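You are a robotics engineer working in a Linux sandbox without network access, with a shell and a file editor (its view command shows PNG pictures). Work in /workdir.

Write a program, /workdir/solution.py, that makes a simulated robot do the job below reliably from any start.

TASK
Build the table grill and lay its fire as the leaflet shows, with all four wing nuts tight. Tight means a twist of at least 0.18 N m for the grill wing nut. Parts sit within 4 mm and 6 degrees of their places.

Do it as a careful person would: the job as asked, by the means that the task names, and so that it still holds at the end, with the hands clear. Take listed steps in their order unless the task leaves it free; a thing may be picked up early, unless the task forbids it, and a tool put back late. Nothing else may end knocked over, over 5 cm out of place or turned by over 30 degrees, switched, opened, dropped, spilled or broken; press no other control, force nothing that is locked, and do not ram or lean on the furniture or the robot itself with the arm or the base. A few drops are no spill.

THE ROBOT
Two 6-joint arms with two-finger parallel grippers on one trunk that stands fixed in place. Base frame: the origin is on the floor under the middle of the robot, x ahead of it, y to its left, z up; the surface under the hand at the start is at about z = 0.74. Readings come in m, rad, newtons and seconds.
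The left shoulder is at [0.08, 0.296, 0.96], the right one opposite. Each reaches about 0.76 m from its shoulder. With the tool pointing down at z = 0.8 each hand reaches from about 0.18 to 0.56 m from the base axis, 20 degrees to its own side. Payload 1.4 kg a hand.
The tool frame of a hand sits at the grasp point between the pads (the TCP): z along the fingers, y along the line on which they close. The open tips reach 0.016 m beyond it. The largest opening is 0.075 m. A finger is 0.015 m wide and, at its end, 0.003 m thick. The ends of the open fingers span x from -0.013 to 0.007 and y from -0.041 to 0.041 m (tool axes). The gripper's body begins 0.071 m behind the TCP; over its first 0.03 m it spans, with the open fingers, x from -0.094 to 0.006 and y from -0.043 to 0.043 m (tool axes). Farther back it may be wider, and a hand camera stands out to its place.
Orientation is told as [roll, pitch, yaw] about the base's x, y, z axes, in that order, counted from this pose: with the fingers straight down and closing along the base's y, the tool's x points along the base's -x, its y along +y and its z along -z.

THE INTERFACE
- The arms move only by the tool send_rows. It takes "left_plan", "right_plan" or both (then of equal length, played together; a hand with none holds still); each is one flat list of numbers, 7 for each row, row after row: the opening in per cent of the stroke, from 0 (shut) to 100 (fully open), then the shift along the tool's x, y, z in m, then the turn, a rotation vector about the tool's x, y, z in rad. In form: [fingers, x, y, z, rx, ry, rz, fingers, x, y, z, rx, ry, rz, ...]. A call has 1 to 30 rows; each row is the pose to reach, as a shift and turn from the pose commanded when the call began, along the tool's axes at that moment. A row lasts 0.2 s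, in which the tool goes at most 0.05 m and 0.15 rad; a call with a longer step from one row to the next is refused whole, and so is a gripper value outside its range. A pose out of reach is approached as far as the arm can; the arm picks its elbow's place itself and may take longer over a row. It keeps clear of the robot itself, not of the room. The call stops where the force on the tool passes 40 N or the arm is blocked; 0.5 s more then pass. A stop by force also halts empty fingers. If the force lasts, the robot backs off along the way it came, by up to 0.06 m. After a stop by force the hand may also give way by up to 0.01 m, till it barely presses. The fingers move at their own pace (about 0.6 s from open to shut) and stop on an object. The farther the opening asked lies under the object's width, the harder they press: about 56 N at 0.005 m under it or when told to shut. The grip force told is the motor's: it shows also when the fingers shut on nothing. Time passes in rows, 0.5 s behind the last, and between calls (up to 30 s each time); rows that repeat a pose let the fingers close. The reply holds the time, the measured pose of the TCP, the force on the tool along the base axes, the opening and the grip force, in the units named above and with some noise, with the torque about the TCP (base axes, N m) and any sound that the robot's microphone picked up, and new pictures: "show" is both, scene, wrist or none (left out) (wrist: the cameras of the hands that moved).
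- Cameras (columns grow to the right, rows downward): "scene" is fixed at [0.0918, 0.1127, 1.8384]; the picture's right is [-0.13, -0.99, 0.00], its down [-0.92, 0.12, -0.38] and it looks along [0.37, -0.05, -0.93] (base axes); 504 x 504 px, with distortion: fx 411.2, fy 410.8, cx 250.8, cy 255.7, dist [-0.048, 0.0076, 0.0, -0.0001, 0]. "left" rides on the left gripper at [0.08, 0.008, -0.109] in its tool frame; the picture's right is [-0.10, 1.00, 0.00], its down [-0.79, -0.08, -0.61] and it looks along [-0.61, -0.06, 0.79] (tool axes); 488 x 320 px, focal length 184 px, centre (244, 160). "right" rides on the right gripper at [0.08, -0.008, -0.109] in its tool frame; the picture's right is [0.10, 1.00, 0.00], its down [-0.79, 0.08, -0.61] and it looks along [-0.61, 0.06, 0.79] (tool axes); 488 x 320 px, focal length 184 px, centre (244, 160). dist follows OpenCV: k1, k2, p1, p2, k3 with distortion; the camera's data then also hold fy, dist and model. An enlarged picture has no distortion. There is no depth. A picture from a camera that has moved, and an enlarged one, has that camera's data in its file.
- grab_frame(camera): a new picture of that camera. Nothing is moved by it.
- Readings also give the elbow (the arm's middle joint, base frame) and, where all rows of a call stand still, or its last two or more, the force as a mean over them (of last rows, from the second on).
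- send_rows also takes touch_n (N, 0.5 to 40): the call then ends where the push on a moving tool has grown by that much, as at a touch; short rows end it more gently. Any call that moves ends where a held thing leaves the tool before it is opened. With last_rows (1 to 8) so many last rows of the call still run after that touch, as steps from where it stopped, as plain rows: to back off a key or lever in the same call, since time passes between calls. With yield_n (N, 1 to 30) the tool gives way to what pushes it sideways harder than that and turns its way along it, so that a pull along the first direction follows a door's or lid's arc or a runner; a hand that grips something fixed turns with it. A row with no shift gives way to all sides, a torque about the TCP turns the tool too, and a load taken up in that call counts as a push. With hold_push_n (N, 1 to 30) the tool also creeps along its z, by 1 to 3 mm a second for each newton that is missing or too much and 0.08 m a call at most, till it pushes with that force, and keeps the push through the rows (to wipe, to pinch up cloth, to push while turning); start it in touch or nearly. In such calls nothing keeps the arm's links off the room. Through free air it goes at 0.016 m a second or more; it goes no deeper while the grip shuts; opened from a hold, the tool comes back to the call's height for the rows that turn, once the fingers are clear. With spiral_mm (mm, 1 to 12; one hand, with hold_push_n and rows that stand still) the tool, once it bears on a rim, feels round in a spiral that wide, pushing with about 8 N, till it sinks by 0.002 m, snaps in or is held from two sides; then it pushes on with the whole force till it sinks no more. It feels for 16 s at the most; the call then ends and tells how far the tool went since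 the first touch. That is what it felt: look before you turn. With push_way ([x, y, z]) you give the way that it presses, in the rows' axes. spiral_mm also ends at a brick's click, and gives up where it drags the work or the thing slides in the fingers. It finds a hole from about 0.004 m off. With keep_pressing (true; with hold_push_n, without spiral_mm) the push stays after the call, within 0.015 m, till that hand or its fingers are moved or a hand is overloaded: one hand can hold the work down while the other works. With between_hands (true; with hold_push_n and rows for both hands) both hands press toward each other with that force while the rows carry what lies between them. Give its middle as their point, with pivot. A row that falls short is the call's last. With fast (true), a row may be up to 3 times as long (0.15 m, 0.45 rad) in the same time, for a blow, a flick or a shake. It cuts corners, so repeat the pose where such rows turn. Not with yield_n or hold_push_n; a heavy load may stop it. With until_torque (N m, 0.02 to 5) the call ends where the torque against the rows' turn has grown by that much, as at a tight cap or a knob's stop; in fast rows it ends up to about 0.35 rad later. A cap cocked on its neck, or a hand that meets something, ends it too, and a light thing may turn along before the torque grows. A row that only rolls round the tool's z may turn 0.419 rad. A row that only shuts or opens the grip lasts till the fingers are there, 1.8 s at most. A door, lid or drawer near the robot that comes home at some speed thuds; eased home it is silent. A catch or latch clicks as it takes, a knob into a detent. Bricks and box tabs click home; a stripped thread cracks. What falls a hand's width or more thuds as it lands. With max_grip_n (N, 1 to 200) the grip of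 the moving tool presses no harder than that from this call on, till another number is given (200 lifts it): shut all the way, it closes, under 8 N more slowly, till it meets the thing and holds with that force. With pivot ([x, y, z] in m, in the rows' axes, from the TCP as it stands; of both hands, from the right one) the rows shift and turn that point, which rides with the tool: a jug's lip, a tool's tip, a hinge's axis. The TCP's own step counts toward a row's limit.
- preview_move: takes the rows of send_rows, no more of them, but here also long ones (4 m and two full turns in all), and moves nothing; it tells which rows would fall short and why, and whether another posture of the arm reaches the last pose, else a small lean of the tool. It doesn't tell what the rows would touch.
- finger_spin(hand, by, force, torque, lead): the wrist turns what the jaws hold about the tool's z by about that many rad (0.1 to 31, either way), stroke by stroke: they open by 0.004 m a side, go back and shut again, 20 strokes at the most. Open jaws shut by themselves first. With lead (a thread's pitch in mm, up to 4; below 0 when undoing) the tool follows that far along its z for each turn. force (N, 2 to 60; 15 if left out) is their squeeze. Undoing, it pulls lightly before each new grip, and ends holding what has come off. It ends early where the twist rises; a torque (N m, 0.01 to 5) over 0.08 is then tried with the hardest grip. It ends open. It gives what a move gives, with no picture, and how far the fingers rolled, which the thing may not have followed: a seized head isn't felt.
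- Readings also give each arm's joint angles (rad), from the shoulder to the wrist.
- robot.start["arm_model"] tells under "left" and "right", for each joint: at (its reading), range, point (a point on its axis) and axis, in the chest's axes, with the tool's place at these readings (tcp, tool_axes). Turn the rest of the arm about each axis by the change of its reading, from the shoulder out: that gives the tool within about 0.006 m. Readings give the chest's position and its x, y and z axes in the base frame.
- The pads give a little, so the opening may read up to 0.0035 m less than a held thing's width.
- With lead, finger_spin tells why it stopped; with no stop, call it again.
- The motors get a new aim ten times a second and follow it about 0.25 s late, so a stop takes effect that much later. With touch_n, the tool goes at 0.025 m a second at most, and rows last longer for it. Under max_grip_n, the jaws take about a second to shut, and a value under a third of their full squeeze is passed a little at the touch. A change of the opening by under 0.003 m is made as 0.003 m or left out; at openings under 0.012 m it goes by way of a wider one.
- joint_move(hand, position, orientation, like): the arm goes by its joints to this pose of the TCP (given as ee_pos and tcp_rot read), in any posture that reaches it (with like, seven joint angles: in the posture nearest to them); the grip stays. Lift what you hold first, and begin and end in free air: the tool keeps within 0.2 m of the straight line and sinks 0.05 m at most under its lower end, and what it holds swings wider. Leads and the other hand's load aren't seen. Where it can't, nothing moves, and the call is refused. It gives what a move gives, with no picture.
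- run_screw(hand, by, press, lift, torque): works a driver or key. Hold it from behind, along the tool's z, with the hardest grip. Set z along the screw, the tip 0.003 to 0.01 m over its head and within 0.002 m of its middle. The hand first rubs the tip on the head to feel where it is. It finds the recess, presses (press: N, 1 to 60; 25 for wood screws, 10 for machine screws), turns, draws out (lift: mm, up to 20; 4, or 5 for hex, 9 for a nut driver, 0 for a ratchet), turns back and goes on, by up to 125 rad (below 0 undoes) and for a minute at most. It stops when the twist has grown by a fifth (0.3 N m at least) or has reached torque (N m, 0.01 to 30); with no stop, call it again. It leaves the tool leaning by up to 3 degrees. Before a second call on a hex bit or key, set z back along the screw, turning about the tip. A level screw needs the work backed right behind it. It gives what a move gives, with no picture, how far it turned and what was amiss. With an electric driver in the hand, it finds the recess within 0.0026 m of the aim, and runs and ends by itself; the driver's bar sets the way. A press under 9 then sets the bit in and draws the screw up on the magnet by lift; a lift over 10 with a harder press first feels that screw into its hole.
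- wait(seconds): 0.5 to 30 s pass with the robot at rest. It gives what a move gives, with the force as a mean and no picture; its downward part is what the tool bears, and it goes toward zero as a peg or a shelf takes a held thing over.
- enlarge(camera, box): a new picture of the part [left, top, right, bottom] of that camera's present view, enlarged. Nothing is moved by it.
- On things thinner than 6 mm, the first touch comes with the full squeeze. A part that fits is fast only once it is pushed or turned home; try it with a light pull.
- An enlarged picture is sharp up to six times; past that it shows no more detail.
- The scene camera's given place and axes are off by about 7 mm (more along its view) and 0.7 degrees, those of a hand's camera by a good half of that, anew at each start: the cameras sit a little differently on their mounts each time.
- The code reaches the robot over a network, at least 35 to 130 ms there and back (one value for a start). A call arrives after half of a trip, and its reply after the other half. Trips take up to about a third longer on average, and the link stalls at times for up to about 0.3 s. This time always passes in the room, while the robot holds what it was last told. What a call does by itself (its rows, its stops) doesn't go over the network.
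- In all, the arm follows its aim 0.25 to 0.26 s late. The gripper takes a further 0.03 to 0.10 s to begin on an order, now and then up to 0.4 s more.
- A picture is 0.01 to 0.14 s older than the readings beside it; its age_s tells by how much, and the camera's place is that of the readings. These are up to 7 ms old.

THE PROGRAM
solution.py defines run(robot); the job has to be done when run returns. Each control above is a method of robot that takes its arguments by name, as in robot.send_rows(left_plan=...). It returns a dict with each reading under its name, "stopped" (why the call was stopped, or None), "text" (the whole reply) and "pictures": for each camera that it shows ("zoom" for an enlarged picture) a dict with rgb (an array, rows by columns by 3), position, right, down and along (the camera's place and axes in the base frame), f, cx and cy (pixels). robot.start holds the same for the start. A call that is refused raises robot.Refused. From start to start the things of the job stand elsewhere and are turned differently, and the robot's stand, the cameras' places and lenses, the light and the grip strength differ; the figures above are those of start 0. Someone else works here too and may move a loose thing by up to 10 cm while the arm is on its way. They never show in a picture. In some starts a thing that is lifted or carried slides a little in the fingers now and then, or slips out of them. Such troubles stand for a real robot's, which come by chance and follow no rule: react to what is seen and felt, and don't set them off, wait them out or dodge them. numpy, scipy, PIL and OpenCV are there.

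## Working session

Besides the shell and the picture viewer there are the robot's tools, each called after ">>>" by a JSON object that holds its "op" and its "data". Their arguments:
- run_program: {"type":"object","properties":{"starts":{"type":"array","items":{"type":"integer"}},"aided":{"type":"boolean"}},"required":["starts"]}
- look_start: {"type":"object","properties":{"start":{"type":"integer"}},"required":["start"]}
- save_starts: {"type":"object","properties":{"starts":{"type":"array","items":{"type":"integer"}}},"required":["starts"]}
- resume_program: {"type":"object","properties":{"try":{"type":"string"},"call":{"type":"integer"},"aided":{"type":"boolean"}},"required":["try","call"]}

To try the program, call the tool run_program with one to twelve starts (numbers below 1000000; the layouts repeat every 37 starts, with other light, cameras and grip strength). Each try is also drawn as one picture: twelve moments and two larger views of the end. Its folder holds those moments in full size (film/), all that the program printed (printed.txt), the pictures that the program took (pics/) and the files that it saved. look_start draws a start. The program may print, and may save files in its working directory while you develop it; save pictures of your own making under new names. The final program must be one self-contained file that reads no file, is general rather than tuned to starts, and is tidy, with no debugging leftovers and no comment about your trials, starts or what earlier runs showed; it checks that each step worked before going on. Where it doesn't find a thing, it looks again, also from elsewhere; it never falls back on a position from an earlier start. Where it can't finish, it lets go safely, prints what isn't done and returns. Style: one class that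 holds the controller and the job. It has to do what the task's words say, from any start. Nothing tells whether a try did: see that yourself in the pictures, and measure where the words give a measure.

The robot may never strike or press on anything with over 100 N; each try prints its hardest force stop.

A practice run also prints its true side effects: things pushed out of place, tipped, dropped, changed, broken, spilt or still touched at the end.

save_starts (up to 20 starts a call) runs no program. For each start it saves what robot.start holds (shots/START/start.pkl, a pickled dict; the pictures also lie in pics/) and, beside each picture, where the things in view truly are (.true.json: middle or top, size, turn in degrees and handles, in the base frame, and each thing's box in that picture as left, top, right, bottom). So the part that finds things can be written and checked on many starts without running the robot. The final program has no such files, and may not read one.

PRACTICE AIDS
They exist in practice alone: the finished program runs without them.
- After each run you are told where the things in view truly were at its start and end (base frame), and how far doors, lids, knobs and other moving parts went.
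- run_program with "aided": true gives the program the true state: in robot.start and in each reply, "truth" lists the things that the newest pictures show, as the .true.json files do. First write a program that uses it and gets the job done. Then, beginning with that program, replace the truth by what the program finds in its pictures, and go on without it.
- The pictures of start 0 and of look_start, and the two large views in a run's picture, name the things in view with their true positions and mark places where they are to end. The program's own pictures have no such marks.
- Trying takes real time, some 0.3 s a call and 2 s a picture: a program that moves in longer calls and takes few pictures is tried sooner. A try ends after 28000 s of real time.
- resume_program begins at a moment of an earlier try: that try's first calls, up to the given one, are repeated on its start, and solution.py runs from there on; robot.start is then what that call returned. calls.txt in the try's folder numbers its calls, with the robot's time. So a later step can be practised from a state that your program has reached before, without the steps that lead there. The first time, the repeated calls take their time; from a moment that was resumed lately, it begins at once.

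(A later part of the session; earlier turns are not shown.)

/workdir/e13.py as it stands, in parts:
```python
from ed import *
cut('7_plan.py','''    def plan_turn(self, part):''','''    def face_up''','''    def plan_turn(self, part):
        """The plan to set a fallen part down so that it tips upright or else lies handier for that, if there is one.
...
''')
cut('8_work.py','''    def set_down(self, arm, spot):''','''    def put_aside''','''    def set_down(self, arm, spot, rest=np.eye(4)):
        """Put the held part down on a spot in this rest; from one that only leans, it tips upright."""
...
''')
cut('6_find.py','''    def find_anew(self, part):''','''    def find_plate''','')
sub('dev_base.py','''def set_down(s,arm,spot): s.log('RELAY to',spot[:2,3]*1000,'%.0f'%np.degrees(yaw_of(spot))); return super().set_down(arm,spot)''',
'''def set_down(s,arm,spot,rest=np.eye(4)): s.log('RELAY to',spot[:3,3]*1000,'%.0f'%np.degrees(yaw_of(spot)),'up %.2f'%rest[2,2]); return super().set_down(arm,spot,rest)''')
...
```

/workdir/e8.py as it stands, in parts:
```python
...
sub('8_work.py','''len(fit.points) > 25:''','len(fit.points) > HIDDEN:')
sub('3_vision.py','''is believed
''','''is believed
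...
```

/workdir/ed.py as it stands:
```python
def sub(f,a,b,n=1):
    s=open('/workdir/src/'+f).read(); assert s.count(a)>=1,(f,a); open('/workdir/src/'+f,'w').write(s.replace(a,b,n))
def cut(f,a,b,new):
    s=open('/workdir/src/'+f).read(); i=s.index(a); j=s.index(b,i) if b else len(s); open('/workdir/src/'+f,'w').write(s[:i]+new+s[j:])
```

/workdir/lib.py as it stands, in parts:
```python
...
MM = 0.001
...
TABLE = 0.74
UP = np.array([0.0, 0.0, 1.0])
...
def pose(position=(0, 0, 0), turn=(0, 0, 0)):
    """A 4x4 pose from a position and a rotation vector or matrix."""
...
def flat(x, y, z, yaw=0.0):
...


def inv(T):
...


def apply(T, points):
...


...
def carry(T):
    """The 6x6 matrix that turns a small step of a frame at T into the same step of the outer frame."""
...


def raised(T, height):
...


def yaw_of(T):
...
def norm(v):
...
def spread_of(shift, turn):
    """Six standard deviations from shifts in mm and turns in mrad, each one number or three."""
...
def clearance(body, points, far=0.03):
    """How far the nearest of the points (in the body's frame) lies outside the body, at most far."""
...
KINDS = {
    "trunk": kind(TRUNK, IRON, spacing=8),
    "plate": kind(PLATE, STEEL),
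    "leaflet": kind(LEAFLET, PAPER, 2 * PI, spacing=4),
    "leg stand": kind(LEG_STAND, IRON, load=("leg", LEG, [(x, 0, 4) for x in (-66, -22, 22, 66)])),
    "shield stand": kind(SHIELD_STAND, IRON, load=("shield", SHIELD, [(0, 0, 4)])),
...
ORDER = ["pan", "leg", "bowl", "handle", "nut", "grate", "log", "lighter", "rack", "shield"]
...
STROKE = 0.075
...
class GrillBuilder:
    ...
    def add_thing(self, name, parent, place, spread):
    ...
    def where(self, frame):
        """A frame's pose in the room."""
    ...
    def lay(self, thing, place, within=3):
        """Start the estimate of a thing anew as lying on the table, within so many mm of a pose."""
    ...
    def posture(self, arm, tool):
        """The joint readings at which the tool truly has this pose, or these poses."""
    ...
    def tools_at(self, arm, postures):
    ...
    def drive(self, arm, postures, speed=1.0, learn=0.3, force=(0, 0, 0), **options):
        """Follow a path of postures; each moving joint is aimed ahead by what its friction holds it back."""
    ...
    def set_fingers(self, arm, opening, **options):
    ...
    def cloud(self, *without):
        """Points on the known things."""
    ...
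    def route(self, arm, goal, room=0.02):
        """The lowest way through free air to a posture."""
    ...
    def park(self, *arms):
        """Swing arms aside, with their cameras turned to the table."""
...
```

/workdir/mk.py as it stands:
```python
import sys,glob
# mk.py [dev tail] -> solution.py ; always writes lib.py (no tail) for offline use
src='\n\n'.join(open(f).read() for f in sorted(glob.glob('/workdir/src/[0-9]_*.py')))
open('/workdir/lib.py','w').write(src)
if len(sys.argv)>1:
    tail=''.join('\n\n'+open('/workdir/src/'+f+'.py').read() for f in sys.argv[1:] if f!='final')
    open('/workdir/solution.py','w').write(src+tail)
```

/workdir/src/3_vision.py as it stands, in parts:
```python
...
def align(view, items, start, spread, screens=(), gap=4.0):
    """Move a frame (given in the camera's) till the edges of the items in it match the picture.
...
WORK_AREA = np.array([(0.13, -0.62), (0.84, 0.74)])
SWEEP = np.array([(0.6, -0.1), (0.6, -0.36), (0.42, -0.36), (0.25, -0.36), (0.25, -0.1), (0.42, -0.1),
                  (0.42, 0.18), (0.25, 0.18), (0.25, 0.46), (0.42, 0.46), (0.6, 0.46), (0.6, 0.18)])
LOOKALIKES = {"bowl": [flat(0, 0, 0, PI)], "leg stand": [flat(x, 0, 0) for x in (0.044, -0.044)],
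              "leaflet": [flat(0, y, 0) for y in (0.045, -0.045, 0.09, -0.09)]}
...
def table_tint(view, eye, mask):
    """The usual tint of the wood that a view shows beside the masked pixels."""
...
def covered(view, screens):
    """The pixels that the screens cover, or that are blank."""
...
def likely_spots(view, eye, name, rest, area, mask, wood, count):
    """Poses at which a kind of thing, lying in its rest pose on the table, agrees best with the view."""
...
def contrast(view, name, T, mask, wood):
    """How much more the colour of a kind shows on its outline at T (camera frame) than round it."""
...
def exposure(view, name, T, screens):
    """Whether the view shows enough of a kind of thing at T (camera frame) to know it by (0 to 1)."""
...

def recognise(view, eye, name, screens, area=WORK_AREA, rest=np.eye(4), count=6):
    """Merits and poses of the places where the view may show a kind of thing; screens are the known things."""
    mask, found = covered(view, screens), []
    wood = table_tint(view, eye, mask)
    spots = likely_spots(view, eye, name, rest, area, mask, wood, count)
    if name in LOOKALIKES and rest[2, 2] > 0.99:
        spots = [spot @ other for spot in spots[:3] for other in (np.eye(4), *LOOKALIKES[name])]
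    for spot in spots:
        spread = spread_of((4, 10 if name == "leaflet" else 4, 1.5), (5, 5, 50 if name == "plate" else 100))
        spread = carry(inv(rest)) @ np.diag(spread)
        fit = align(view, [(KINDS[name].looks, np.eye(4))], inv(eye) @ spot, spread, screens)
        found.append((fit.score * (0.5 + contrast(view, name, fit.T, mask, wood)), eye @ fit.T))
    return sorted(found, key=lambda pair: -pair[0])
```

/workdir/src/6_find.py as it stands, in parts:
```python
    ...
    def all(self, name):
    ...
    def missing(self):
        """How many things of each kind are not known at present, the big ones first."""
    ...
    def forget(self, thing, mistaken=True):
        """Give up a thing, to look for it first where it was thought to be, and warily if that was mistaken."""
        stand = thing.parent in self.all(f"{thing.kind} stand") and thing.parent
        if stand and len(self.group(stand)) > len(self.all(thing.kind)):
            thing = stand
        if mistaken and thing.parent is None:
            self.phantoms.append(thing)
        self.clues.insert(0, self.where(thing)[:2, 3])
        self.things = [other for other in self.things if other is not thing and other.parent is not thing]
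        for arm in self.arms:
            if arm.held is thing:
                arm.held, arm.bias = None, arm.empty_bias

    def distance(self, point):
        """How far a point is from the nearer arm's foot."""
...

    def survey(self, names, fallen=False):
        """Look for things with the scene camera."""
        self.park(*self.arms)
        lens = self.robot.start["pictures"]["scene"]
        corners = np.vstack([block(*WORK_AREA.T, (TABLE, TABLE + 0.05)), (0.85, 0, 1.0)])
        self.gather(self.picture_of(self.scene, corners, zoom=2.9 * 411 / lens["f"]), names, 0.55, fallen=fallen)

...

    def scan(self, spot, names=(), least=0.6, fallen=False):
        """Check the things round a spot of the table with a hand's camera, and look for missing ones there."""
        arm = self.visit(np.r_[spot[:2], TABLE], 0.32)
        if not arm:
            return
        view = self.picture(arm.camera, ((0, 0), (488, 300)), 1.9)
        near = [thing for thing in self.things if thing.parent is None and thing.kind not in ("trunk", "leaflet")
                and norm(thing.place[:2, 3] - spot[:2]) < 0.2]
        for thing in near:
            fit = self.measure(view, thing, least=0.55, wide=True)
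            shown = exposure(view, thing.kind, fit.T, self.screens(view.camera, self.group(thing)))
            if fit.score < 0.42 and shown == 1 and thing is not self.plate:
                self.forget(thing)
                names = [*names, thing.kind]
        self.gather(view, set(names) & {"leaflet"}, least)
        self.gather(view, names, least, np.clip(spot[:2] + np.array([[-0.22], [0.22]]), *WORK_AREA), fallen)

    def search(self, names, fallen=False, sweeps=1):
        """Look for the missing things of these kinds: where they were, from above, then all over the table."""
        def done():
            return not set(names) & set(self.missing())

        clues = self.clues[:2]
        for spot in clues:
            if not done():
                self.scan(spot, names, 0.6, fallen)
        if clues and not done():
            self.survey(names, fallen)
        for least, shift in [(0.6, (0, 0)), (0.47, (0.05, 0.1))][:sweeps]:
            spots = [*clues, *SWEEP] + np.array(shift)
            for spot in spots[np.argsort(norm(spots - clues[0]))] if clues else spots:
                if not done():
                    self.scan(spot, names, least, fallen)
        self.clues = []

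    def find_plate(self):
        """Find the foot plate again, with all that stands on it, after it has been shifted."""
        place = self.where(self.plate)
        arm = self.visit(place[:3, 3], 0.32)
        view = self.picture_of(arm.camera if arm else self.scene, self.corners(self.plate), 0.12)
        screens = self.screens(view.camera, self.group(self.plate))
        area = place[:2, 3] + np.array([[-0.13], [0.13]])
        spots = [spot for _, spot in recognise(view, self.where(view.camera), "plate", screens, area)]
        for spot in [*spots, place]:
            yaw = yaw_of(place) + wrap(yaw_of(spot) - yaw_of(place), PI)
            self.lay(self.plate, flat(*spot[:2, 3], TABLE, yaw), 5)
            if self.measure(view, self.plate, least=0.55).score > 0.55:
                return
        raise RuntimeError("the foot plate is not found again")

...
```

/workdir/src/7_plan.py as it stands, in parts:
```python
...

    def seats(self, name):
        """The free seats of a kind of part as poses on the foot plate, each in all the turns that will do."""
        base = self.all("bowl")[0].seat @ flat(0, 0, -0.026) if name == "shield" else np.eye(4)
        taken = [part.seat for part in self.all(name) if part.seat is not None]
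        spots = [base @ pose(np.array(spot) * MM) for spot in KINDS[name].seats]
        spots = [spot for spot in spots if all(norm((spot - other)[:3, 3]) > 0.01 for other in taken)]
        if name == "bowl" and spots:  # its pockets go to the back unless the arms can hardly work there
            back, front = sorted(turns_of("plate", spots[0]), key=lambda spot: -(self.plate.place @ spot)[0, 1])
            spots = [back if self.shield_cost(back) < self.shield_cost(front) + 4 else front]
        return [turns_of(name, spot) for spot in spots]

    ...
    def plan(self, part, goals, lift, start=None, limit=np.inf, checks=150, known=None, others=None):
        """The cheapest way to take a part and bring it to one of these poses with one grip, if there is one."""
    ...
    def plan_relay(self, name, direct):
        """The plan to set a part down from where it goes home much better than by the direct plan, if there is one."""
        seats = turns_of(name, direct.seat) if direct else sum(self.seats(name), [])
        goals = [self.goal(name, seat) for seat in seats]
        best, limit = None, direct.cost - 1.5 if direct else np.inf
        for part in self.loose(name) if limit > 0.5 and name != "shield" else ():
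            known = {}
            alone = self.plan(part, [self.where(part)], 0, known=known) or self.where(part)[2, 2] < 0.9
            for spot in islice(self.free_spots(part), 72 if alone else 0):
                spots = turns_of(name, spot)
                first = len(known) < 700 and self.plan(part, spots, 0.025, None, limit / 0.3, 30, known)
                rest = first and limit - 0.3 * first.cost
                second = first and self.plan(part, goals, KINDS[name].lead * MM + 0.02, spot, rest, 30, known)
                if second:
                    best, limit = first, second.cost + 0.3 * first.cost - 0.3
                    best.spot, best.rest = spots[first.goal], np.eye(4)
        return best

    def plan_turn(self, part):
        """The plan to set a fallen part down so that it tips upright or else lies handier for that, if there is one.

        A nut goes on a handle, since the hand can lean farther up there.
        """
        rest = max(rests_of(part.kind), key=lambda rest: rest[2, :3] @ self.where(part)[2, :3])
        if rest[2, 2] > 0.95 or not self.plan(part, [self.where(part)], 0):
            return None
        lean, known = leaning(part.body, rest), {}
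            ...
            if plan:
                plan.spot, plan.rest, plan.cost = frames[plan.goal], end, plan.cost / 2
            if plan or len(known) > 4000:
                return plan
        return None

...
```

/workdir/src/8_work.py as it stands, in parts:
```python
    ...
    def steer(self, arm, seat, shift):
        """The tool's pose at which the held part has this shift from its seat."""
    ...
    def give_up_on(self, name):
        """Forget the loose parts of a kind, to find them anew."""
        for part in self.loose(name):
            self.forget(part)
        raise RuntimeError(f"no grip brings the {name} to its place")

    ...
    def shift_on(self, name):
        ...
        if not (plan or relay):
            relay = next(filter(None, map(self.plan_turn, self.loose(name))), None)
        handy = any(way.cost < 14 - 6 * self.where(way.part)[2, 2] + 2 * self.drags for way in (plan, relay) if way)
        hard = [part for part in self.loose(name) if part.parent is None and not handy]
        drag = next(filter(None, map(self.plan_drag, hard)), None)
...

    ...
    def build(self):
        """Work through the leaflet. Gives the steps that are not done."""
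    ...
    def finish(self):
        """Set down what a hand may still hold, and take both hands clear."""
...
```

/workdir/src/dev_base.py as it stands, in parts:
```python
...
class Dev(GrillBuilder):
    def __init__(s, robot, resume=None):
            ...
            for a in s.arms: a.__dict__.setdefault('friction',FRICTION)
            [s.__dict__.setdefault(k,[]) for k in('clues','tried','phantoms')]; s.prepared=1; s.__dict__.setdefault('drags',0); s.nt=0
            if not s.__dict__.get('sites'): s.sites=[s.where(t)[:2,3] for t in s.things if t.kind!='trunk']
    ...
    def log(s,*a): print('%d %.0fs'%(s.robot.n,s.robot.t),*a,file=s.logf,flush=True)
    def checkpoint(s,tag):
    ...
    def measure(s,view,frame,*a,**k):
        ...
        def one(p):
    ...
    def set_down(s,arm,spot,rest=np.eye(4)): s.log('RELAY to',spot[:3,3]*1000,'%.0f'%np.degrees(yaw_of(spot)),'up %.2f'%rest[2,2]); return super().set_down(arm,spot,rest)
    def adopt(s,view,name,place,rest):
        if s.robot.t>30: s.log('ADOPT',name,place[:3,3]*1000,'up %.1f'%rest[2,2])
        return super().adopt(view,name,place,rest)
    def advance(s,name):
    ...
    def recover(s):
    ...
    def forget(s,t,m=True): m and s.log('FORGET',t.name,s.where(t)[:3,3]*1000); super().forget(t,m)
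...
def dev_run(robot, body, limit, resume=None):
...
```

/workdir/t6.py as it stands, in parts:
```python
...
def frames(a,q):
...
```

```bash
cd /workdir; cat > e14.py <<'EOF'
from ed import *
sub('7_plan.py','''                plan.spot, plan.rest, plan.cost = frames[plan.goal], end, plan.cost / 2
            if plan or len(known) > 4000:
                return plan
''','''                plan.spot, plan.rest = frames[plan.goal], end
                return plan
''')
sub('8_work.py','way.cost < 14 - 6 * self.where','way.cost < 18 - 10 * self.where')
# lodged search
cut('3_vision.py','def recognise(',None,'''def recognise(view, eye, name, screens, area=WORK_AREA, rest=np.eye(4), count=6, level=0):
    """Merits and poses of the places where the view may show a kind of thing; screens are the known things.

    With a level over the table it is looked for on top of these, where it may lie askew.
    """
    mask, found = covered(view, screens), []
    wood = table_tint(view, eye, mask)
    if level:
        mask = covered(view, [screen for screen in screens if (eye @ screen[1])[2, 3] > TABLE + 0.1])
    spots = likely_spots(view, eye, name, raised(rest, level), area, mask, wood, count)
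    if name in LOOKALIKES and rest[2, 2] > 0.99:
        spots = [spot @ other for spot in spots[:3] for other in (np.eye(4), *LOOKALIKES[name])]
    spread = spread_of((4, 10 if name == "leaflet" else 4, 1.5), (5, 5, 50 if name == "plate" else 100))
    spread = carry(inv(rest)) @ np.diag(LODGED if level else spread)
    for spot in spots:
        fit = Bag(T=inv(eye) @ spot)
        for _ in range(2 if level else 1):
            fit = align(view, [(KINDS[name].looks, np.eye(4))], fit.T, spread, screens)
        found.append((fit.score * (0.5 + contrast(view, name, fit.T, mask, wood)), eye @ fit.T))
    return sorted(found, key=lambda pair: -pair[0])
''')
sub('3_vision.py','''LOOKALIKES =''','''LEVELS = np.arange(0.008, 0.09, 0.016)  # at which a part that has fallen on other things is looked for
LODGED = spread_of((4, 4, 6), 150)
LOOKALIKES =''')
cut('6_find.py','''    def adopt(''','''    def survey(''','''    def adopt(self, view, name, place, rest, lodged):
        """Enter a thing that a view shows at this place, with its load if it is a stand."""
        thing, upright = self.add_thing(name, None, place, 1.5 * LODGED), place @ inv(rest)
        if not lodged:
            self.lay(thing, flat(*upright[:2, 3], TABLE, yaw_of(upright)) @ rest, 12)
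        if KINDS[name].load:
            load, _, places = KINDS[name].load
            for spot in places:
                self.add_thing(load, thing, pose(np.array(spot) * MM), spread_of((0.6, 0.6, 0.2), (10, 10, 20)))
        self.measure(view, thing, least=0.2)
        self.sites.append(upright[:2, 3])
        if name == "plate":
            self.plate = thing

    def gather(self, view, names, least, area=WORK_AREA, fallen=False, levels=(0,)):
        """Enter those missing things of these kinds that a view shows; with fallen, however they lie."""
        for name in [name for name in self.missing() if name in names]:
            eye, screens, found = self.where(view.camera), self.screens(view.camera), []
            phantoms, count = [old.place for old in self.phantoms if old.kind == name], self.missing().get(name, 0)
            for rest, level in product(rests_of(name) if fallen and name in ORDER else [np.eye(4)], levels):
                for merit, place in recognise(view, eye, name, screens, area, rest, 2 * count + 4, level):
                    errors = sum(norm((old - place)[:2, 3]) + abs(old - place)[2, 2] / 20 < 0.025 for old in phantoms)
                    found.append((merit - 0.12 * min(errors, 2), place, rest))
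            for merit, place, rest in sorted(found, key=lambda find: 0.1 * (find[2][2, 2] < 0.99) - find[0]):
                if merit > least and name in self.missing() and self.possible(name, place, any(levels)):
                    if merit * exposure(view, name, inv(eye) @ place, self.screens(view.camera)) > least:
                        self.adopt(view, name, place, rest, any(levels))

    def possible(self, name, place, lodged):
        """Whether a kind of thing can be at a place: within reach, in no other thing and, if lodged, on one."""
        body = KINDS[name].body
        points = apply(place, np.r_[body.cloud, body.inner])
        gap = min(clearance(body, apply(inv(place), self.cloud())),
                  *(clearance(thing.body, apply(inv(self.where(thing)), points)) for thing in self.things
                    if thing.kind != f"{name} stand"))
        near = self.distance(place[:3, 3]) < 0.7 + body.high[:2].max()
        return near and -0.006 < gap < (0.006 if lodged else np.inf)

''')
sub('6_find.py','''    def scan(self, spot, names=(), least=0.6, fallen=False):''','''    def scan(self, spot, names=(), least=0.6, fallen=False, levels=(0,)):''')
sub('6_find.py','''        self.gather(view, names, least, np.clip(spot[:2] + np.array([[-0.22], [0.22]]), *WORK_AREA), fallen)
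''','''        area = np.clip(spot[:2] + np.array([[-1], [1]]) * (0.14 if any(levels) else 0.22), *WORK_AREA)
        self.gather(view, names, least, area, fallen, levels)
''')
cut('6_find.py','''    def search(self''','''    def find_plate''','''    def search(self, names, fallen=False, sweeps=1):
        """Look for the missing things of these kinds: where they were, from above, on other things, then all over."""
        def scan(spots, least, levels=(0,)):
            for spot in spots:
                wanted = [name for name in self.missing() if name in names and (name in ORDER or not any(levels))]
                if wanted:
                    self.scan(spot, wanted, least, fallen, levels)

        clues = self.clues[:2]
        scan(clues, 0.6)
        if clues and set(names) & set(self.missing()):
            self.survey(names, fallen)
        for least, shift in [(0.6, (0, 0)), (0.47, (0.05, 0.1))][:sweeps]:
            piles = [thing.place[:2, 3] for thing in self.things[1:] if not thing.parent and thing.body.high[0] > 0.06]
            spots, piles = [sorted(spots + np.array(shift) * share, key=lambda spot: sum(norm(spot - c) for c in clues))
                            for spots, share in (([*clues, *SWEEP], 1), (np.reshape(piles, (-1, 2)), 0.3))]
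            scan(spots[:4], least)
            scan(piles[:3] * fallen, least + 0.05, LEVELS)
            scan(spots[4:], least)
        self.clues = []

''')
sub('dev_base.py','''    def adopt(s,view,name,place,rest):
        if s.robot.t>30: s.log('ADOPT',name,place[:3,3]*1000,'up %.1f'%rest[2,2])
        return super().adopt(view,name,place,rest)''','''    def adopt(s,view,name,place,rest,lodged):
        if s.robot.t>30: s.log('ADOPT',name,place[:3,3]*1000,'up %.2f'%place[2,2],'lodged'*int(lodged))
        return super().adopt(view,name,place,rest,lodged)''')
EOF
python3 e14.py; python3 mk.py; grep -n "self.search(" src/[0-9]*.py
```

```text
src/8_work.py:103:        self.search([part.kind], True, 0)
src/8_work.py:365:        self.search(["plate"], sweeps=2)
src/8_work.py:372:        self.search(list(self.missing()))
src/8_work.py:456:            self.search([other for other in self.missing() if other.startswith(name)], True, 2)
src/8_work.py:473:        self.search(list(self.missing()), True, sweeps=0)
```

```bash
cd /workdir; cat > e15.py <<'EOF'
from ed import *
cut('6_find.py','''    def search(self''','''    def find_plate''','''    def search(self, names, fallen=False, sweeps=1):
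        """Look for the missing things of these kinds: where they were, from above, on other things, then all over."""
        def scan(spots, least, levels=(0,)):
            for spot in spots:
                wanted = [name for name in self.missing() if name in names and (name in ORDER or not any(levels))]
                if wanted:
                    self.scan(spot, wanted, least, fallen, levels)

        def nearest(spots):
            return sorted(spots, key=lambda spot: sum(norm(spot - clue) for clue in clues))

        clues = [spot for name, spot in self.clues if name in names][:2]
        scan(clues, 0.6)
        if clues and set(names) & set(self.missing()):
            self.survey(names, fallen)
        big = [thing for thing in self.things[1:] if fallen and not thing.parent and 0.06 < thing.body.high[0] < 0.13]
        for least, shift in [(0.6, np.zeros(2)), (0.47, np.array([0.05, 0.1]))][:sweeps]:
            spots = nearest([*clues, *SWEEP] + shift)
            scan(spots[:4], least)
            scan(nearest(thing.place[:2, 3] + shift / 3 for thing in big)[:3], least + 0.05, LEVELS)
            scan(spots[4:], least)
        self.clues = [(name, spot) for name, spot in self.clues if name in self.missing()]

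''')
sub('6_find.py','self.clues.insert(0, self.where(thing)[:2, 3])','self.clues.insert(0, (thing.kind, self.where(thing)[:2, 3]))')
sub('8_work.py','self.search(list(self.missing()), True, sweeps=0)','self.search([name for name, _ in self.clues], True)')
sub('8_work.py','self.search([part.kind], True, 0)','self.search([part.kind], True)')
sub('7_plan.py','''    def seats(self, name):''','''    def due(self, name):
        """The loose parts of a kind that may be taken next; any that lie on the grill come first."""
        back, size = inv(self.plate.place), self.plate.body.high[:2]
        loose = self.loose(name)
        return [part for part in loose if (abs(back @ self.where(part))[:2, 3] < size).all()] or loose

    def seats(self, name):''')
sub('7_plan.py','''            for part in self.loose(name):
                best =''','''            for part in self.due(name):
                best =''')
sub('7_plan.py','for part in self.loose(name) if limit','for part in self.due(name) if limit')
sub('8_work.py','map(self.plan_turn, self.loose(name))','map(self.plan_turn, self.due(name))')
sub('8_work.py','''hard = [part for part in self.loose(name) if''','''hard = [part for part in self.due(name) if''')
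sub('8_work.py','''        for part in self.loose(name):
            self.forget(part)''','''        for part in self.due(name):
            self.forget(part)''')
sub('dev_base.py',"s.prepared=1; s.__dict__","s.clues=[c for c in s.clues if isinstance(c,tuple)]; s.prepared=1; s.__dict__")
EOF
python3 e15.py; python3 mk.py
cat > src/dev_x14.py <<'EOF'
# practice: let chosen parts fall once, to exercise the recovery
PLANS=[dict(leg='mid',handle='top',nut='mid',log='top',lighter='mid'),dict(leg='lift',handle='mid',nut='top',grate='top',log='mid',lighter='top'),dict(pan='top',leg='top',nut='mid',log='top',lighter='lift',rack='top')]
class Faller(Dev):
    def set_in(s,plan):
        how=s.falls.pop(plan.part.kind,None); arm=plan.arm
        if not how: return super().set_in(plan)
        if how!='lift':
            path=s.route(arm,s.posture(arm,s.steer(arm,plan.seat,UP*(KINDS[plan.part.kind].lead*MM+.02))))
            s.park(*(o for o in s.arms if o is not arm))
            d=norm((s.tools_at(arm,path)-s.tools_at(arm,path[-1:]))[:,:2,3]); want=.03 if how=='top' else max(d[0]*.7,.03)
            s.drive(arm,path[:np.argmax(d<want)+1])
        part=plan.part; s.log('LETFALL',part.name,how,s.where(part)[:3,3]*1000,'on plate',(inv(s.plate.place)@s.where(part))[:2,3]*1000)
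        s.forget(part); s.set_fingers(arm,STROKE); s.checkpoint('fell')
        raise RuntimeError('fell')
    def tighten(s,nut): nut.tight=True
def body(d):
    d.__class__=Faller; d.most=16
    if not hasattr(d,'falls'): d.falls=dict(PLANS[int(abs(d.robot.start['left_ee_pos'][0])*1e4)%3]); d.log('FALLS',d.falls)
    elif d.clues: d.recover()
    d.nt=0; d.log('LEFT',d.build()); d.finish()
def run(robot): dev_run(robot,body,3000)
EOF
python3 - <<'EOF'
import pickle
print([(s,int(abs(pickle.load(open(f'/workdir/shots/{s}/start.pkl','rb'))['left_ee_pos'][0])*1e4)%3) for s in range(25)])
EOF
python3 mk.py dev_base dev_show dev_x14; python3 -c "import solution"
```

```text
[(0, 2), (1, 0), (2, 1), (3, 1), (4, 1), (5, 2), (6, 1), (7, 2), (8, 0), (9, 0), (10, 1), (11, 1), (12, 1), (13, 1), (14, 2), (15, 2), (16, 1), (17, 1), (18, 0), (19, 2), (20, 1), (21, 0), (22, 1), (23, 0), (24, 0)]
```

>>> {"op": "run_program", "data": {"starts": [1,21,9,11,13,20,5,19]}}

```text
start 1: the program ran to its end; ended at 1887 s after 2015 calls; force stops 0; side effects: none; picture: runs/058_start1/film.png
truly, at the start (base frame, m): grill foot plate middle [0.4, 0.121, 0.752], turned -93.0 degrees; ash pan middle [0.297, 0.546, 0.748], turned -108.0 degrees; grill leg middle [0.535, 0.281, 0.789], turned -90.0 degrees; grill leg middle [0.535, 0.237, 0.789], turned -90.0 degrees; grill leg middle [0.535, 0.193, 0.789], turned -90.0 degrees; grill leg middle [0.535, 0.149, 0.789], turned -90.0 degrees; fire bowl middle [0.529, 0.493, 0.762], turned 64.0 degrees; grill handle middle [0.273, 0.197, 0.747], turned -15.0 degrees; grill handle middle [0.237, 0.009, 0.747], turned -13.0 degrees; charcoal grate middle [0.524, -0.173, 0.747], turned 168.0 degrees; charcoal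 log middle [0.21, -0.299, 0.754], turned 27.0 degrees; charcoal log middle [0.293, -0.278, 0.754], turned 97.0 degrees; charcoal log middle [0.61, -0.303, 0.754], turned -61.0 degrees; wood-wool firelighter middle [0.267, -0.126, 0.755], turned -56.0 degrees; wood-wool firelighter middle [0.291, -0.003, 0.755], turned -77.0 degrees; cooking rack middle [0.356, -0.12, 0.759], turned -98.0 degrees
truly, at the end (base frame, m): grill foot plate middle [0.392, 0.12, 0.752], turned -91.0 degrees; ash pan middle [0.391, 0.12, 0.754], turned 89.0 degrees; grill leg middle [0.336, 0.021, 0.791], turned 89.0 degrees; grill leg middle [0.339, 0.221, 0.791], turned -1.0 degrees; grill leg middle [0.446, 0.019, 0.791], turned 179.0 degrees; grill leg middle [0.449, 0.219, 0.791], turned 89.0 degrees; fire bowl middle [0.393, 0.12, 0.788], turned -90.0 degrees; grill handle middle [0.392, 0.019, 0.818], turned 89.0 degrees; grill handle middle [0.395, 0.219, 0.818], turned 89.0 degrees; charcoal grate middle [0.393, 0.118, 0.776], turned -90.0 degrees; charcoal log middle [0.228, -0.01, 0.754], turned 89.0 degrees; charcoal log middle [0.404, 0.063, 0.788], turned -89.0 degrees; charcoal log middle [0.391, 0.117, 0.788], turned -90.0 degrees; wood-wool firelighter middle [0.267, -0.126, 0.755], turned -56.0 degrees; wood-wool firelighter middle [0.291, -0.003, 0.755], turned -77.0 degrees; cooking rack middle [0.356, -0.12, 0.759], turned -98.0 degrees
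Trouble: fell
Trouble: the left hand does not get into place
Trouble: the left hand does not get into place
Trouble: the left hand does not get into place
Trouble: the left hand does not get into place
Trouble: fell
Trouble: fell
Trouble: fell
Trouble: no grip brings the log to its place
Trouble: the log does not go in
Trouble: no grip brings the log to its place
Trouble: no grip brings the log to its place
Trouble: no grip brings the log to its place
Trouble: no grip brings the log to its place
Trouble: no grip brings the log to its place
Trouble: no grip brings the log to its place
TimeoutError: too many troubles

start 21: the program ran to its end; ended at 1824 s after 2251 calls; force stops 0; side effects: none; picture: runs/058_start21/film.png
truly, at the start (base frame, m): grill foot plate middle [0.427, 0.122, 0.752], turned -90.0 degrees; ash pan middle [0.364, 0.507, 0.748], turned -111.0 degrees; grill leg middle [0.585, 0.281, 0.789], turned -90.0 degrees; grill leg middle [0.585, 0.237, 0.789], turned -90.0 degrees; grill leg middle [0.585, 0.193, 0.789], turned -90.0 degrees; grill leg middle [0.585, 0.149, 0.789], turned -90.0 degrees; fire bowl middle [0.571, 0.539, 0.762], turned 177.0 degrees; grill handle middle [0.501, 0.342, 0.747], turned -174.0 degrees; grill handle middle [0.313, -0.12, 0.747], turned 168.0 degrees; charcoal grate middle [0.651, -0.165, 0.747], turned -17.0 degrees; charcoal log middle [0.337, -0.382, 0.754], turned 124.0 degrees; charcoal log middle [0.438, -0.321, 0.754], turned -129.0 degrees; charcoal log middle [0.584, -0.28, 0.754], turned 172.0 degrees; wood-wool firelighter middle [0.291, -0.006, 0.755], turned 99.0 degrees; wood-wool firelighter middle [0.344, -0.298, 0.755], turned -115.0 degrees; cooking rack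 middle [0.427, -0.162, 0.759], turned -90.0 degrees
truly, at the end (base frame, m): grill foot plate middle [0.427, 0.122, 0.752], turned -90.0 degrees; ash pan middle [0.426, 0.123, 0.754], turned 90.0 degrees; grill leg middle [0.373, 0.222, 0.791], turned 180.0 degrees; grill leg middle [0.372, 0.022, 0.791], turned 0.0 degrees; grill leg middle [0.482, 0.022, 0.791], turned 180.0 degrees; grill leg middle [0.483, 0.222, 0.791], turned 0.0 degrees; fire bowl middle [0.428, 0.123, 0.788], turned -90.0 degrees; grill handle middle [0.427, 0.022, 0.818], turned -90.0 degrees; grill handle middle [0.428, 0.221, 0.818], turned -90.0 degrees; charcoal grate middle [0.651, -0.165, 0.747], turned -17.0 degrees; charcoal log middle [0.337, -0.382, 0.754], turned 124.0 degrees; charcoal log middle [0.438, -0.321, 0.754], turned -129.0 degrees; charcoal log middle [0.584, -0.28, 0.754], turned 172.0 degrees; wood-wool firelighter middle [0.291, -0.004, 0.755], turned 100.0 degrees; wood-wool firelighter middle [0.344, -0.298, 0.755], turned -115.0 degrees; cooking rack middle [0.427, -0.162, 0.759], turned -90.0 degrees
Trouble: the pan slipped out of the fingers
Trouble: no grip brings the pan to its place
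Trouble: no grip brings the pan to its place
Trouble: fell
Trouble: the left hand does not get into place
Trouble: the leg does not go home
Trouble: the leg does not go home
Trouble: the leg slipped out of the fingers
Trouble: the leg does not go in
Trouble: the leg is not where it was
Trouble: the leg is not where it was
Trouble: the leg is not where it was
Trouble: the leg is not where it was
Trouble: fell
Trouble: fell
Trouble: the nut is not where it was
TimeoutError: too many troubles

start 9: the program ran to its end; ended at 3622 s after 4027 calls; force stops 0; side effects: none; picture: runs/058_start9/film.png
truly, at the start (base frame, m): grill foot plate middle [0.415, 0.14, 0.752], turned -99.0 degrees; ash pan middle [0.325, 0.5, 0.748], turned 96.0 degrees; grill leg middle [0.535, 0.281, 0.789], turned -90.0 degrees; grill leg middle [0.535, 0.237, 0.789], turned -90.0 degrees; grill leg middle [0.535, 0.193, 0.789], turned -90.0 degrees; grill leg middle [0.535, 0.149, 0.789], turned -90.0 degrees; fire bowl middle [0.507, 0.472, 0.762], turned -97.0 degrees; grill handle middle [0.257, 0.372, 0.747], turned -95.0 degrees; grill handle middle [0.215, 0.003, 0.747], turned -166.0 degrees; charcoal grate middle [0.581, -0.139, 0.747], turned 100.0 degrees; charcoal log middle [0.54, -0.261, 0.754], turned -90.0 degrees; charcoal log middle [0.289, -0.271, 0.754], turned -42.0 degrees; charcoal log middle [0.606, 0.039, 0.754], turned -64.0 degrees; wood-wool firelighter middle [0.233, 0.116, 0.755], turned 176.0 degrees; wood-wool firelighter middle [0.391, -0.266, 0.755], turned -103.0 degrees; cooking rack middle [0.358, -0.104, 0.759], turned -43.0 degrees
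truly, at the end (base frame, m): grill foot plate middle [0.415, 0.14, 0.752], turned -99.0 degrees; ash pan middle [0.414, 0.14, 0.754], turned -99.0 degrees; grill leg middle [0.484, 0.231, 0.791], turned -9.0 degrees; grill leg middle [0.376, 0.247, 0.791], turned -9.0 degrees; grill leg middle [0.345, 0.05, 0.791], turned -9.0 degrees; fire bowl middle [0.415, 0.14, 0.788], turned -98.0 degrees; grill handle middle [0.4, 0.041, 0.818], turned -98.0 degrees; grill handle middle [0.43, 0.239, 0.818], turned -99.0 degrees; charcoal grate middle [0.581, -0.139, 0.747], turned 100.0 degrees; charcoal log middle [0.54, -0.261, 0.754], turned -90.0 degrees; charcoal log middle [0.289, -0.271, 0.754], turned -42.0 degrees; charcoal log middle [0.606, 0.039, 0.754], turned -64.0 degrees; wood-wool firelighter middle [0.233, 0.116, 0.755], turned 176.0 degrees; wood-wool firelighter middle [0.391, -0.266, 0.755], turned -103.0 degrees; cooking rack middle [0.358, -0.104, 0.759], turned -43.0 degrees; wind shield middle [0.534, 0.045, 0.783], turned -90.0 degrees
Trouble: fell
Trouble: fell
Trouble: the handle is not where it was
Trouble: the handle slipped out of the fingers
Trouble: the nut is not where it was
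Trouble: fell
Trouble: the nut is not where it was
Trouble: the nut is not found
Trouble: the nut is not found
Trouble: the nut is not found
Trouble: the nut is not where it was
Trouble: the nut is not where it was
Trouble: the nut is not found
Trouble: the nut is not found
Trouble: the nut is not found
Trouble: the nut is not found
TimeoutError: too many troubles

start 11: the program ran to its end; ended at 2876 s after 2226 calls; force stops 0; side effects: tb lighter0 on the floor; picture: runs/058_start11/film.png
truly, at the start (base frame, m): grill foot plate middle [0.403, -0.028, 0.752], turned -88.0 degrees; ash pan middle [0.339, 0.346, 0.748], turned -89.0 degrees; grill leg middle [0.535, 0.131, 0.789], turned -90.0 degrees; grill leg middle [0.535, 0.087, 0.789], turned -90.0 degrees; grill leg middle [0.535, 0.043, 0.789], turned -90.0 degrees; grill leg middle [0.535, -0.001, 0.789], turned -90.0 degrees; fire bowl middle [0.511, 0.34, 0.762], turned 70.0 degrees; grill handle middle [0.273, -0.074, 0.747], turned -12.0 degrees; grill handle middle [0.25, -0.271, 0.747], turned 150.0 degrees; charcoal grate middle [0.477, -0.314, 0.747], turned -91.0 degrees; charcoal log middle [0.314, -0.46, 0.754], turned 123.0 degrees; charcoal log middle [0.43, -0.528, 0.754], turned 140.0 degrees; charcoal log middle [0.637, -0.457, 0.754], turned 18.0 degrees; wood-wool firelighter middle [0.264, 0.071, 0.755], turned 58.0 degrees; wood-wool firelighter middle [0.558, -0.289, 0.755], turned 170.0 degrees; cooking rack middle [0.365, -0.265, 0.759], turned -90.0 degrees
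truly, at the end (base frame, m): grill foot plate middle [0.403, -0.028, 0.752], turned -88.0 degrees; ash pan middle [0.402, -0.027, 0.754], turned -88.0 degrees; grill leg middle [0.344, 0.07, 0.791], turned 2.0 degrees; grill leg middle [0.463, -0.126, 0.791], turned -178.0 degrees; grill leg middle [0.353, -0.131, 0.791], turned -178.0 degrees; grill leg middle [0.454, 0.074, 0.791], turned -177.0 degrees; fire bowl middle [0.404, -0.028, 0.788], turned -88.0 degrees; grill handle middle [0.4, 0.073, 0.818], turned 92.0 degrees; grill handle middle [0.408, -0.129, 0.818], turned 93.0 degrees; charcoal grate middle [0.406, -0.037, 0.81], turned -88.0 degrees; charcoal log middle [0.314, -0.46, 0.754], turned 123.0 degrees; charcoal log middle [0.43, -0.528, 0.754], turned 140.0 degrees; charcoal log middle [0.637, -0.457, 0.754], turned 18.0 degrees; wood-wool firelighter middle [0.253, 0.276, 0.009], turned -110.0 degrees; wood-wool firelighter middle [0.558, -0.289, 0.755], turned 170.0 degrees; cooking rack middle [0.365, -0.265, 0.759], turned -90.0 degrees
Trouble: fell
Trouble: fell
Trouble: fell
Trouble: the nut is not where it was
Trouble: fell
Trouble: no grip brings the grate to its place
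^^^^^^^^
TimeoutError: watchdog

start 13: the program ran to its end; ended at 560 s after 651 calls; force stops 1, the hardest at 41 N; side effects: tb box is still touched; picture: runs/058_start13/film.png
truly, at the start (base frame, m): grill foot plate middle [0.45, 0.153, 0.752], turned -73.0 degrees; ash pan middle [0.377, 0.433, 0.748], turned -99.0 degrees; grill leg middle [0.585, 0.281, 0.789], turned -90.0 degrees; grill leg middle [0.585, 0.237, 0.789], turned -90.0 degrees; grill leg middle [0.585, 0.193, 0.789], turned -90.0 degrees; grill leg middle [0.585, 0.149, 0.789], turned -90.0 degrees; fire bowl middle [0.574, 0.432, 0.762], turned -88.0 degrees; grill handle middle [0.278, 0.174, 0.747], turned 34.0 degrees; grill handle middle [0.307, -0.026, 0.747], turned 179.0 degrees; charcoal grate middle [0.583, -0.104, 0.747], turned 174.0 degrees; charcoal log middle [0.33, -0.317, 0.754], turned 49.0 degrees; charcoal log middle [0.367, -0.229, 0.754], turned 98.0 degrees; charcoal log middle [0.592, -0.295, 0.754], turned -87.0 degrees; wood-wool firelighter middle [0.278, 0.077, 0.755], turned 102.0 degrees; wood-wool firelighter middle [0.267, -0.154, 0.755], turned -117.0 degrees; cooking rack middle [0.42, -0.103, 0.759], turned -93.0 degrees
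truly, at the end (base frame, m): grill foot plate middle [0.348, 0.172, 0.752], turned -30.0 degrees; ash pan middle [0.348, 0.171, 0.754], turned 150.0 degrees; grill leg middle [0.585, 0.28, 0.789], turned -90.0 degrees; grill leg middle [0.407, 0.075, 0.791], turned -30.0 degrees; grill leg middle [0.234, 0.173, 0.791], turned 60.0 degrees; grill leg middle [0.461, 0.17, 0.791], turned -120.0 degrees; fire bowl middle [0.146, 0.666, 0.932], turned -29.0 degrees; grill handle middle [0.238, 0.136, 0.747], turned 60.0 degrees; grill handle middle [0.307, -0.026, 0.747], turned 179.0 degrees; charcoal grate middle [0.583, -0.104, 0.747], turned 174.0 degrees; charcoal log middle [0.33, -0.317, 0.754], turned 49.0 degrees; charcoal log middle [0.367, -0.229, 0.754], turned 98.0 degrees; charcoal log middle [0.592, -0.295, 0.754], turned -87.0 degrees; wood-wool firelighter middle [0.278, 0.077, 0.755], turned 102.0 degrees; wood-wool firelighter middle [0.267, -0.154, 0.755], turned -117.0 degrees; cooking rack middle [0.42, -0.103, 0.759], turned -93.0 degrees
Trouble: fell
Trouble: the left arm was stopped on its way: stopped in row 19 (left hand): the force on the tool passed its limit at 41 N (the readings are from after the stop); the commanded pose is now the measured one
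Trouble: the leg is not where it was
Trouble: the bowl does not go home
Trouble: there is no room to set the bowl down
Trouble: there is no room to set the bowl down
Trouble: there is no room to set the bowl down
Trouble: there is no room to set the bowl down
Trouble: there is no room to set the bowl down
Trouble: there is no room to set the bowl down
Trouble: there is no room to set the bowl down
Trouble: there is no room to set the bowl down
Trouble: there is no room to set the bowl down
Trouble: there is no room to set the bowl down
Trouble: there is no room to set the bowl down
Trouble: there is no room to set the bowl down
Trouble: there is no room to set the bowl down

start 20: the program ran to its end; ended at 4075 s after 3770 calls; force stops 1, the hardest at 40 N; side effects: none; picture: runs/058_start20/film.png
truly, at the start (base frame, m): grill foot plate middle [0.402, -0.041, 0.752], turned -87.0 degrees; ash pan middle [0.243, 0.335, 0.748], turned -90.0 degrees; grill leg middle [0.535, 0.131, 0.789], turned -90.0 degrees; grill leg middle [0.535, 0.087, 0.789], turned -90.0 degrees; grill leg middle [0.535, 0.043, 0.789], turned -90.0 degrees; grill leg middle [0.535, -0.001, 0.789], turned -90.0 degrees; fire bowl middle [0.578, 0.374, 0.762], turned 65.0 degrees; grill handle middle [0.308, 0.143, 0.747], turned 90.0 degrees; grill handle middle [0.236, 0.013, 0.747], turned -142.0 degrees; charcoal grate middle [0.507, -0.287, 0.747], turned -93.0 degrees; charcoal log middle [0.556, -0.444, 0.754], turned -167.0 degrees; charcoal log middle [0.356, -0.405, 0.754], turned -13.0 degrees; charcoal log middle [0.651, -0.346, 0.754], turned 105.0 degrees; wood-wool firelighter middle [0.396, -0.523, 0.755], turned -68.0 degrees; wood-wool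 firelighter middle [0.6, -0.277, 0.755], turned -1.0 degrees; cooking rack middle [0.264, -0.267, 0.759], turned 94.0 degrees
truly, at the end (base frame, m): grill foot plate middle [0.402, -0.041, 0.752], turned -87.0 degrees; ash pan middle [0.401, -0.04, 0.754], turned 93.0 degrees; grill leg middle [0.463, -0.138, 0.791], turned 3.0 degrees; grill leg middle [0.342, 0.055, 0.791], turned -87.0 degrees; grill leg middle [0.353, -0.144, 0.791], turned -177.0 degrees; grill leg middle [0.452, 0.062, 0.791], turned 93.0 degrees; fire bowl middle [0.403, -0.041, 0.788], turned -86.0 degrees; grill handle middle [0.397, 0.059, 0.818], turned 94.0 degrees; grill handle middle [0.409, -0.141, 0.818], turned 93.0 degrees; charcoal grate middle [0.403, -0.041, 0.776], turned -86.0 degrees; charcoal log middle [0.403, -0.042, 0.788], turned -86.0 degrees; charcoal log middle [0.399, 0.013, 0.788], turned 95.0 degrees; charcoal log middle [0.405, -0.093, 0.788], turned -86.0 degrees; wood-wool firelighter middle [0.392, -0.014, 0.786], turned 62.0 degrees; wood-wool firelighter middle [0.6, -0.277, 0.755], turned -1.0 degrees; cooking rack middle [0.264, -0.267, 0.759], turned 94.0 degrees
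Trouble: the pan slipped out of the fingers
Trouble: fell
Trouble: fell
Trouble: fell
Trouble: the nut is not where it was
Trouble: the nut is not where it was
Trouble: the nut is not found
Trouble: the nut is not where it was
Trouble: fell
Trouble: the grate is not where it was
Trouble: fell
Trouble: the log does not go in
Trouble: fell
Trouble: no grip brings the lighter to its place
Trouble: no grip brings the lighter to its place
Trouble: no grip brings the lighter to its place
TimeoutError: too many troubles

start 5: the program ran to its end; ended at 3144 s after 2859 calls; force stops 0; side effects: none; picture: runs/058_start5/film.png
truly, at the start (base frame, m): grill foot plate middle [0.331, 0.032, 0.752], turned 91.0 degrees; ash pan middle [0.26, 0.323, 0.748], turned -91.0 degrees; grill leg middle [0.485, 0.181, 0.789], turned -90.0 degrees; grill leg middle [0.485, 0.137, 0.789], turned -90.0 degrees; grill leg middle [0.485, 0.093, 0.789], turned -90.0 degrees; grill leg middle [0.485, 0.049, 0.789], turned -90.0 degrees; fire bowl middle [0.491, 0.354, 0.762], turned 107.0 degrees; grill handle middle [0.184, 0.093, 0.747], turned 9.0 degrees; grill handle middle [0.194, -0.103, 0.747], turned -18.0 degrees; charcoal grate middle [0.604, -0.309, 0.747], turned -162.0 degrees; charcoal log middle [0.228, -0.289, 0.754], turned -149.0 degrees; charcoal log middle [0.514, -0.181, 0.754], turned -23.0 degrees; charcoal log middle [0.277, -0.427, 0.754], turned -144.0 degrees; wood-wool firelighter middle [0.342, -0.458, 0.755], turned -150.0 degrees; wood-wool firelighter middle [0.448, -0.152, 0.755], turned 179.0 degrees; cooking rack middle [0.363, -0.248, 0.759], turned -82.0 degrees
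truly, at the end (base frame, m): grill foot plate middle [0.331, 0.032, 0.752], turned 91.0 degrees; ash pan middle [0.331, 0.033, 0.754], turned 91.0 degrees; grill leg middle [0.388, -0.067, 0.791], turned -179.0 degrees; grill leg middle [0.278, -0.069, 0.791], turned 1.0 degrees; grill leg middle [0.274, 0.131, 0.791], turned -89.0 degrees; grill leg middle [0.384, 0.133, 0.791], turned -89.0 degrees; fire bowl middle [0.331, 0.033, 0.788], turned -89.0 degrees; grill handle middle [0.333, -0.068, 0.818], turned 91.0 degrees; grill handle middle [0.33, 0.132, 0.818], turned 91.0 degrees; charcoal grate middle [0.604, -0.309, 0.747], turned -162.0 degrees; charcoal log middle [0.228, -0.289, 0.754], turned -149.0 degrees; charcoal log middle [0.514, -0.181, 0.754], turned -23.0 degrees; charcoal log middle [0.277, -0.427, 0.754], turned -144.0 degrees; wood-wool firelighter middle [0.342, -0.458, 0.755], turned -150.0 degrees; wood-wool firelighter middle [0.448, -0.152, 0.755], turned 179.0 degrees; cooking rack middle [0.363, -0.248, 0.759], turned -82.0 degrees
Trouble: fell
Trouble: no grip brings the pan to its place
Trouble: no grip brings the pan to its place
Trouble: fell
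Trouble: fell
Trouble: no grip brings the nut to its place
Trouble: no grip brings the nut to its place
Trouble: no grip brings the nut to its place
Trouble: no grip brings the nut to its place
Trouble: no grip brings the nut to its place
Trouble: no grip brings the nut to its place
Trouble: no grip brings the nut to its place
Trouble: no grip brings the nut to its place
Trouble: no grip brings the nut to its place
Trouble: no grip brings the nut to its place
Trouble: no grip brings the nut to its place
TimeoutError: too many troubles

start 19: the program ran to its end; ended at 4279 s after 4257 calls; force stops 0; side effects: none; picture: runs/058_start19/film.png
truly, at the start (base frame, m): grill foot plate middle [0.371, 0.175, 0.752], turned -82.0 degrees; ash pan middle [0.341, 0.527, 0.748], turned -156.0 degrees; grill leg middle [0.535, 0.281, 0.789], turned -90.0 degrees; grill leg middle [0.535, 0.237, 0.789], turned -90.0 degrees; grill leg middle [0.535, 0.193, 0.789], turned -90.0 degrees; grill leg middle [0.535, 0.149, 0.789], turned -90.0 degrees; fire bowl middle [0.576, 0.504, 0.762], turned 102.0 degrees; grill handle middle [0.248, 0.205, 0.747], turned 4.0 degrees; grill handle middle [0.225, -0.101, 0.747], turned 165.0 degrees; charcoal grate middle [0.605, -0.167, 0.747], turned -176.0 degrees; charcoal log middle [0.435, -0.421, 0.754], turned -131.0 degrees; charcoal log middle [0.288, -0.307, 0.754], turned -72.0 degrees; charcoal log middle [0.54, -0.315, 0.754], turned -35.0 degrees; wood-wool firelighter middle [0.321, -0.141, 0.755], turned 178.0 degrees; wood-wool firelighter middle [0.507, -0.056, 0.755], turned -157.0 degrees; cooking rack middle [0.421, -0.068, 0.759], turned -84.0 degrees
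truly, at the end (base frame, m): grill foot plate middle [0.371, 0.176, 0.752], turned -82.0 degrees; ash pan middle [0.37, 0.175, 0.754], turned 98.0 degrees; grill leg middle [0.303, 0.267, 0.791], turned 8.0 degrees; grill leg middle [0.44, 0.084, 0.791], turned -82.0 degrees; grill leg middle [0.331, 0.069, 0.791], turned -172.0 degrees; grill leg middle [0.412, 0.282, 0.791], turned -172.0 degrees; fire bowl middle [0.371, 0.177, 0.788], turned -82.0 degrees; grill handle middle [0.358, 0.275, 0.818], turned 99.0 degrees; grill handle middle [0.385, 0.077, 0.818], turned 98.0 degrees; charcoal grate middle [0.372, 0.178, 0.776], turned -82.0 degrees; charcoal log middle [0.378, 0.133, 0.793], turned -168.0 degrees; charcoal log middle [0.373, 0.177, 0.788], turned 98.0 degrees; charcoal log middle [0.319, -0.064, 0.754], turned 179.0 degrees; wood-wool firelighter middle [0.271, -0.206, 0.755], turned 178.0 degrees; wood-wool firelighter middle [0.507, -0.056, 0.755], turned -157.0 degrees; cooking rack middle [0.421, -0.068, 0.759], turned -84.0 degrees
Trouble: fell
Trouble: no grip brings the pan to its place
Trouble: no grip brings the pan to its place
Trouble: no grip brings the pan to its place
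Trouble: no grip brings the pan to its place
Trouble: no grip brings the pan to its place
Trouble: fell
Trouble: fell
Trouble: the nut is not where it was
Trouble: the nut is not found
Trouble: the nut is not where it was
Trouble: the nut is not where it was
Trouble: the nut is not found
Trouble: fell
Trouble: the right arm cannot reach its aim
Trouble: the log does not go in
TimeoutError: too many troubles
```

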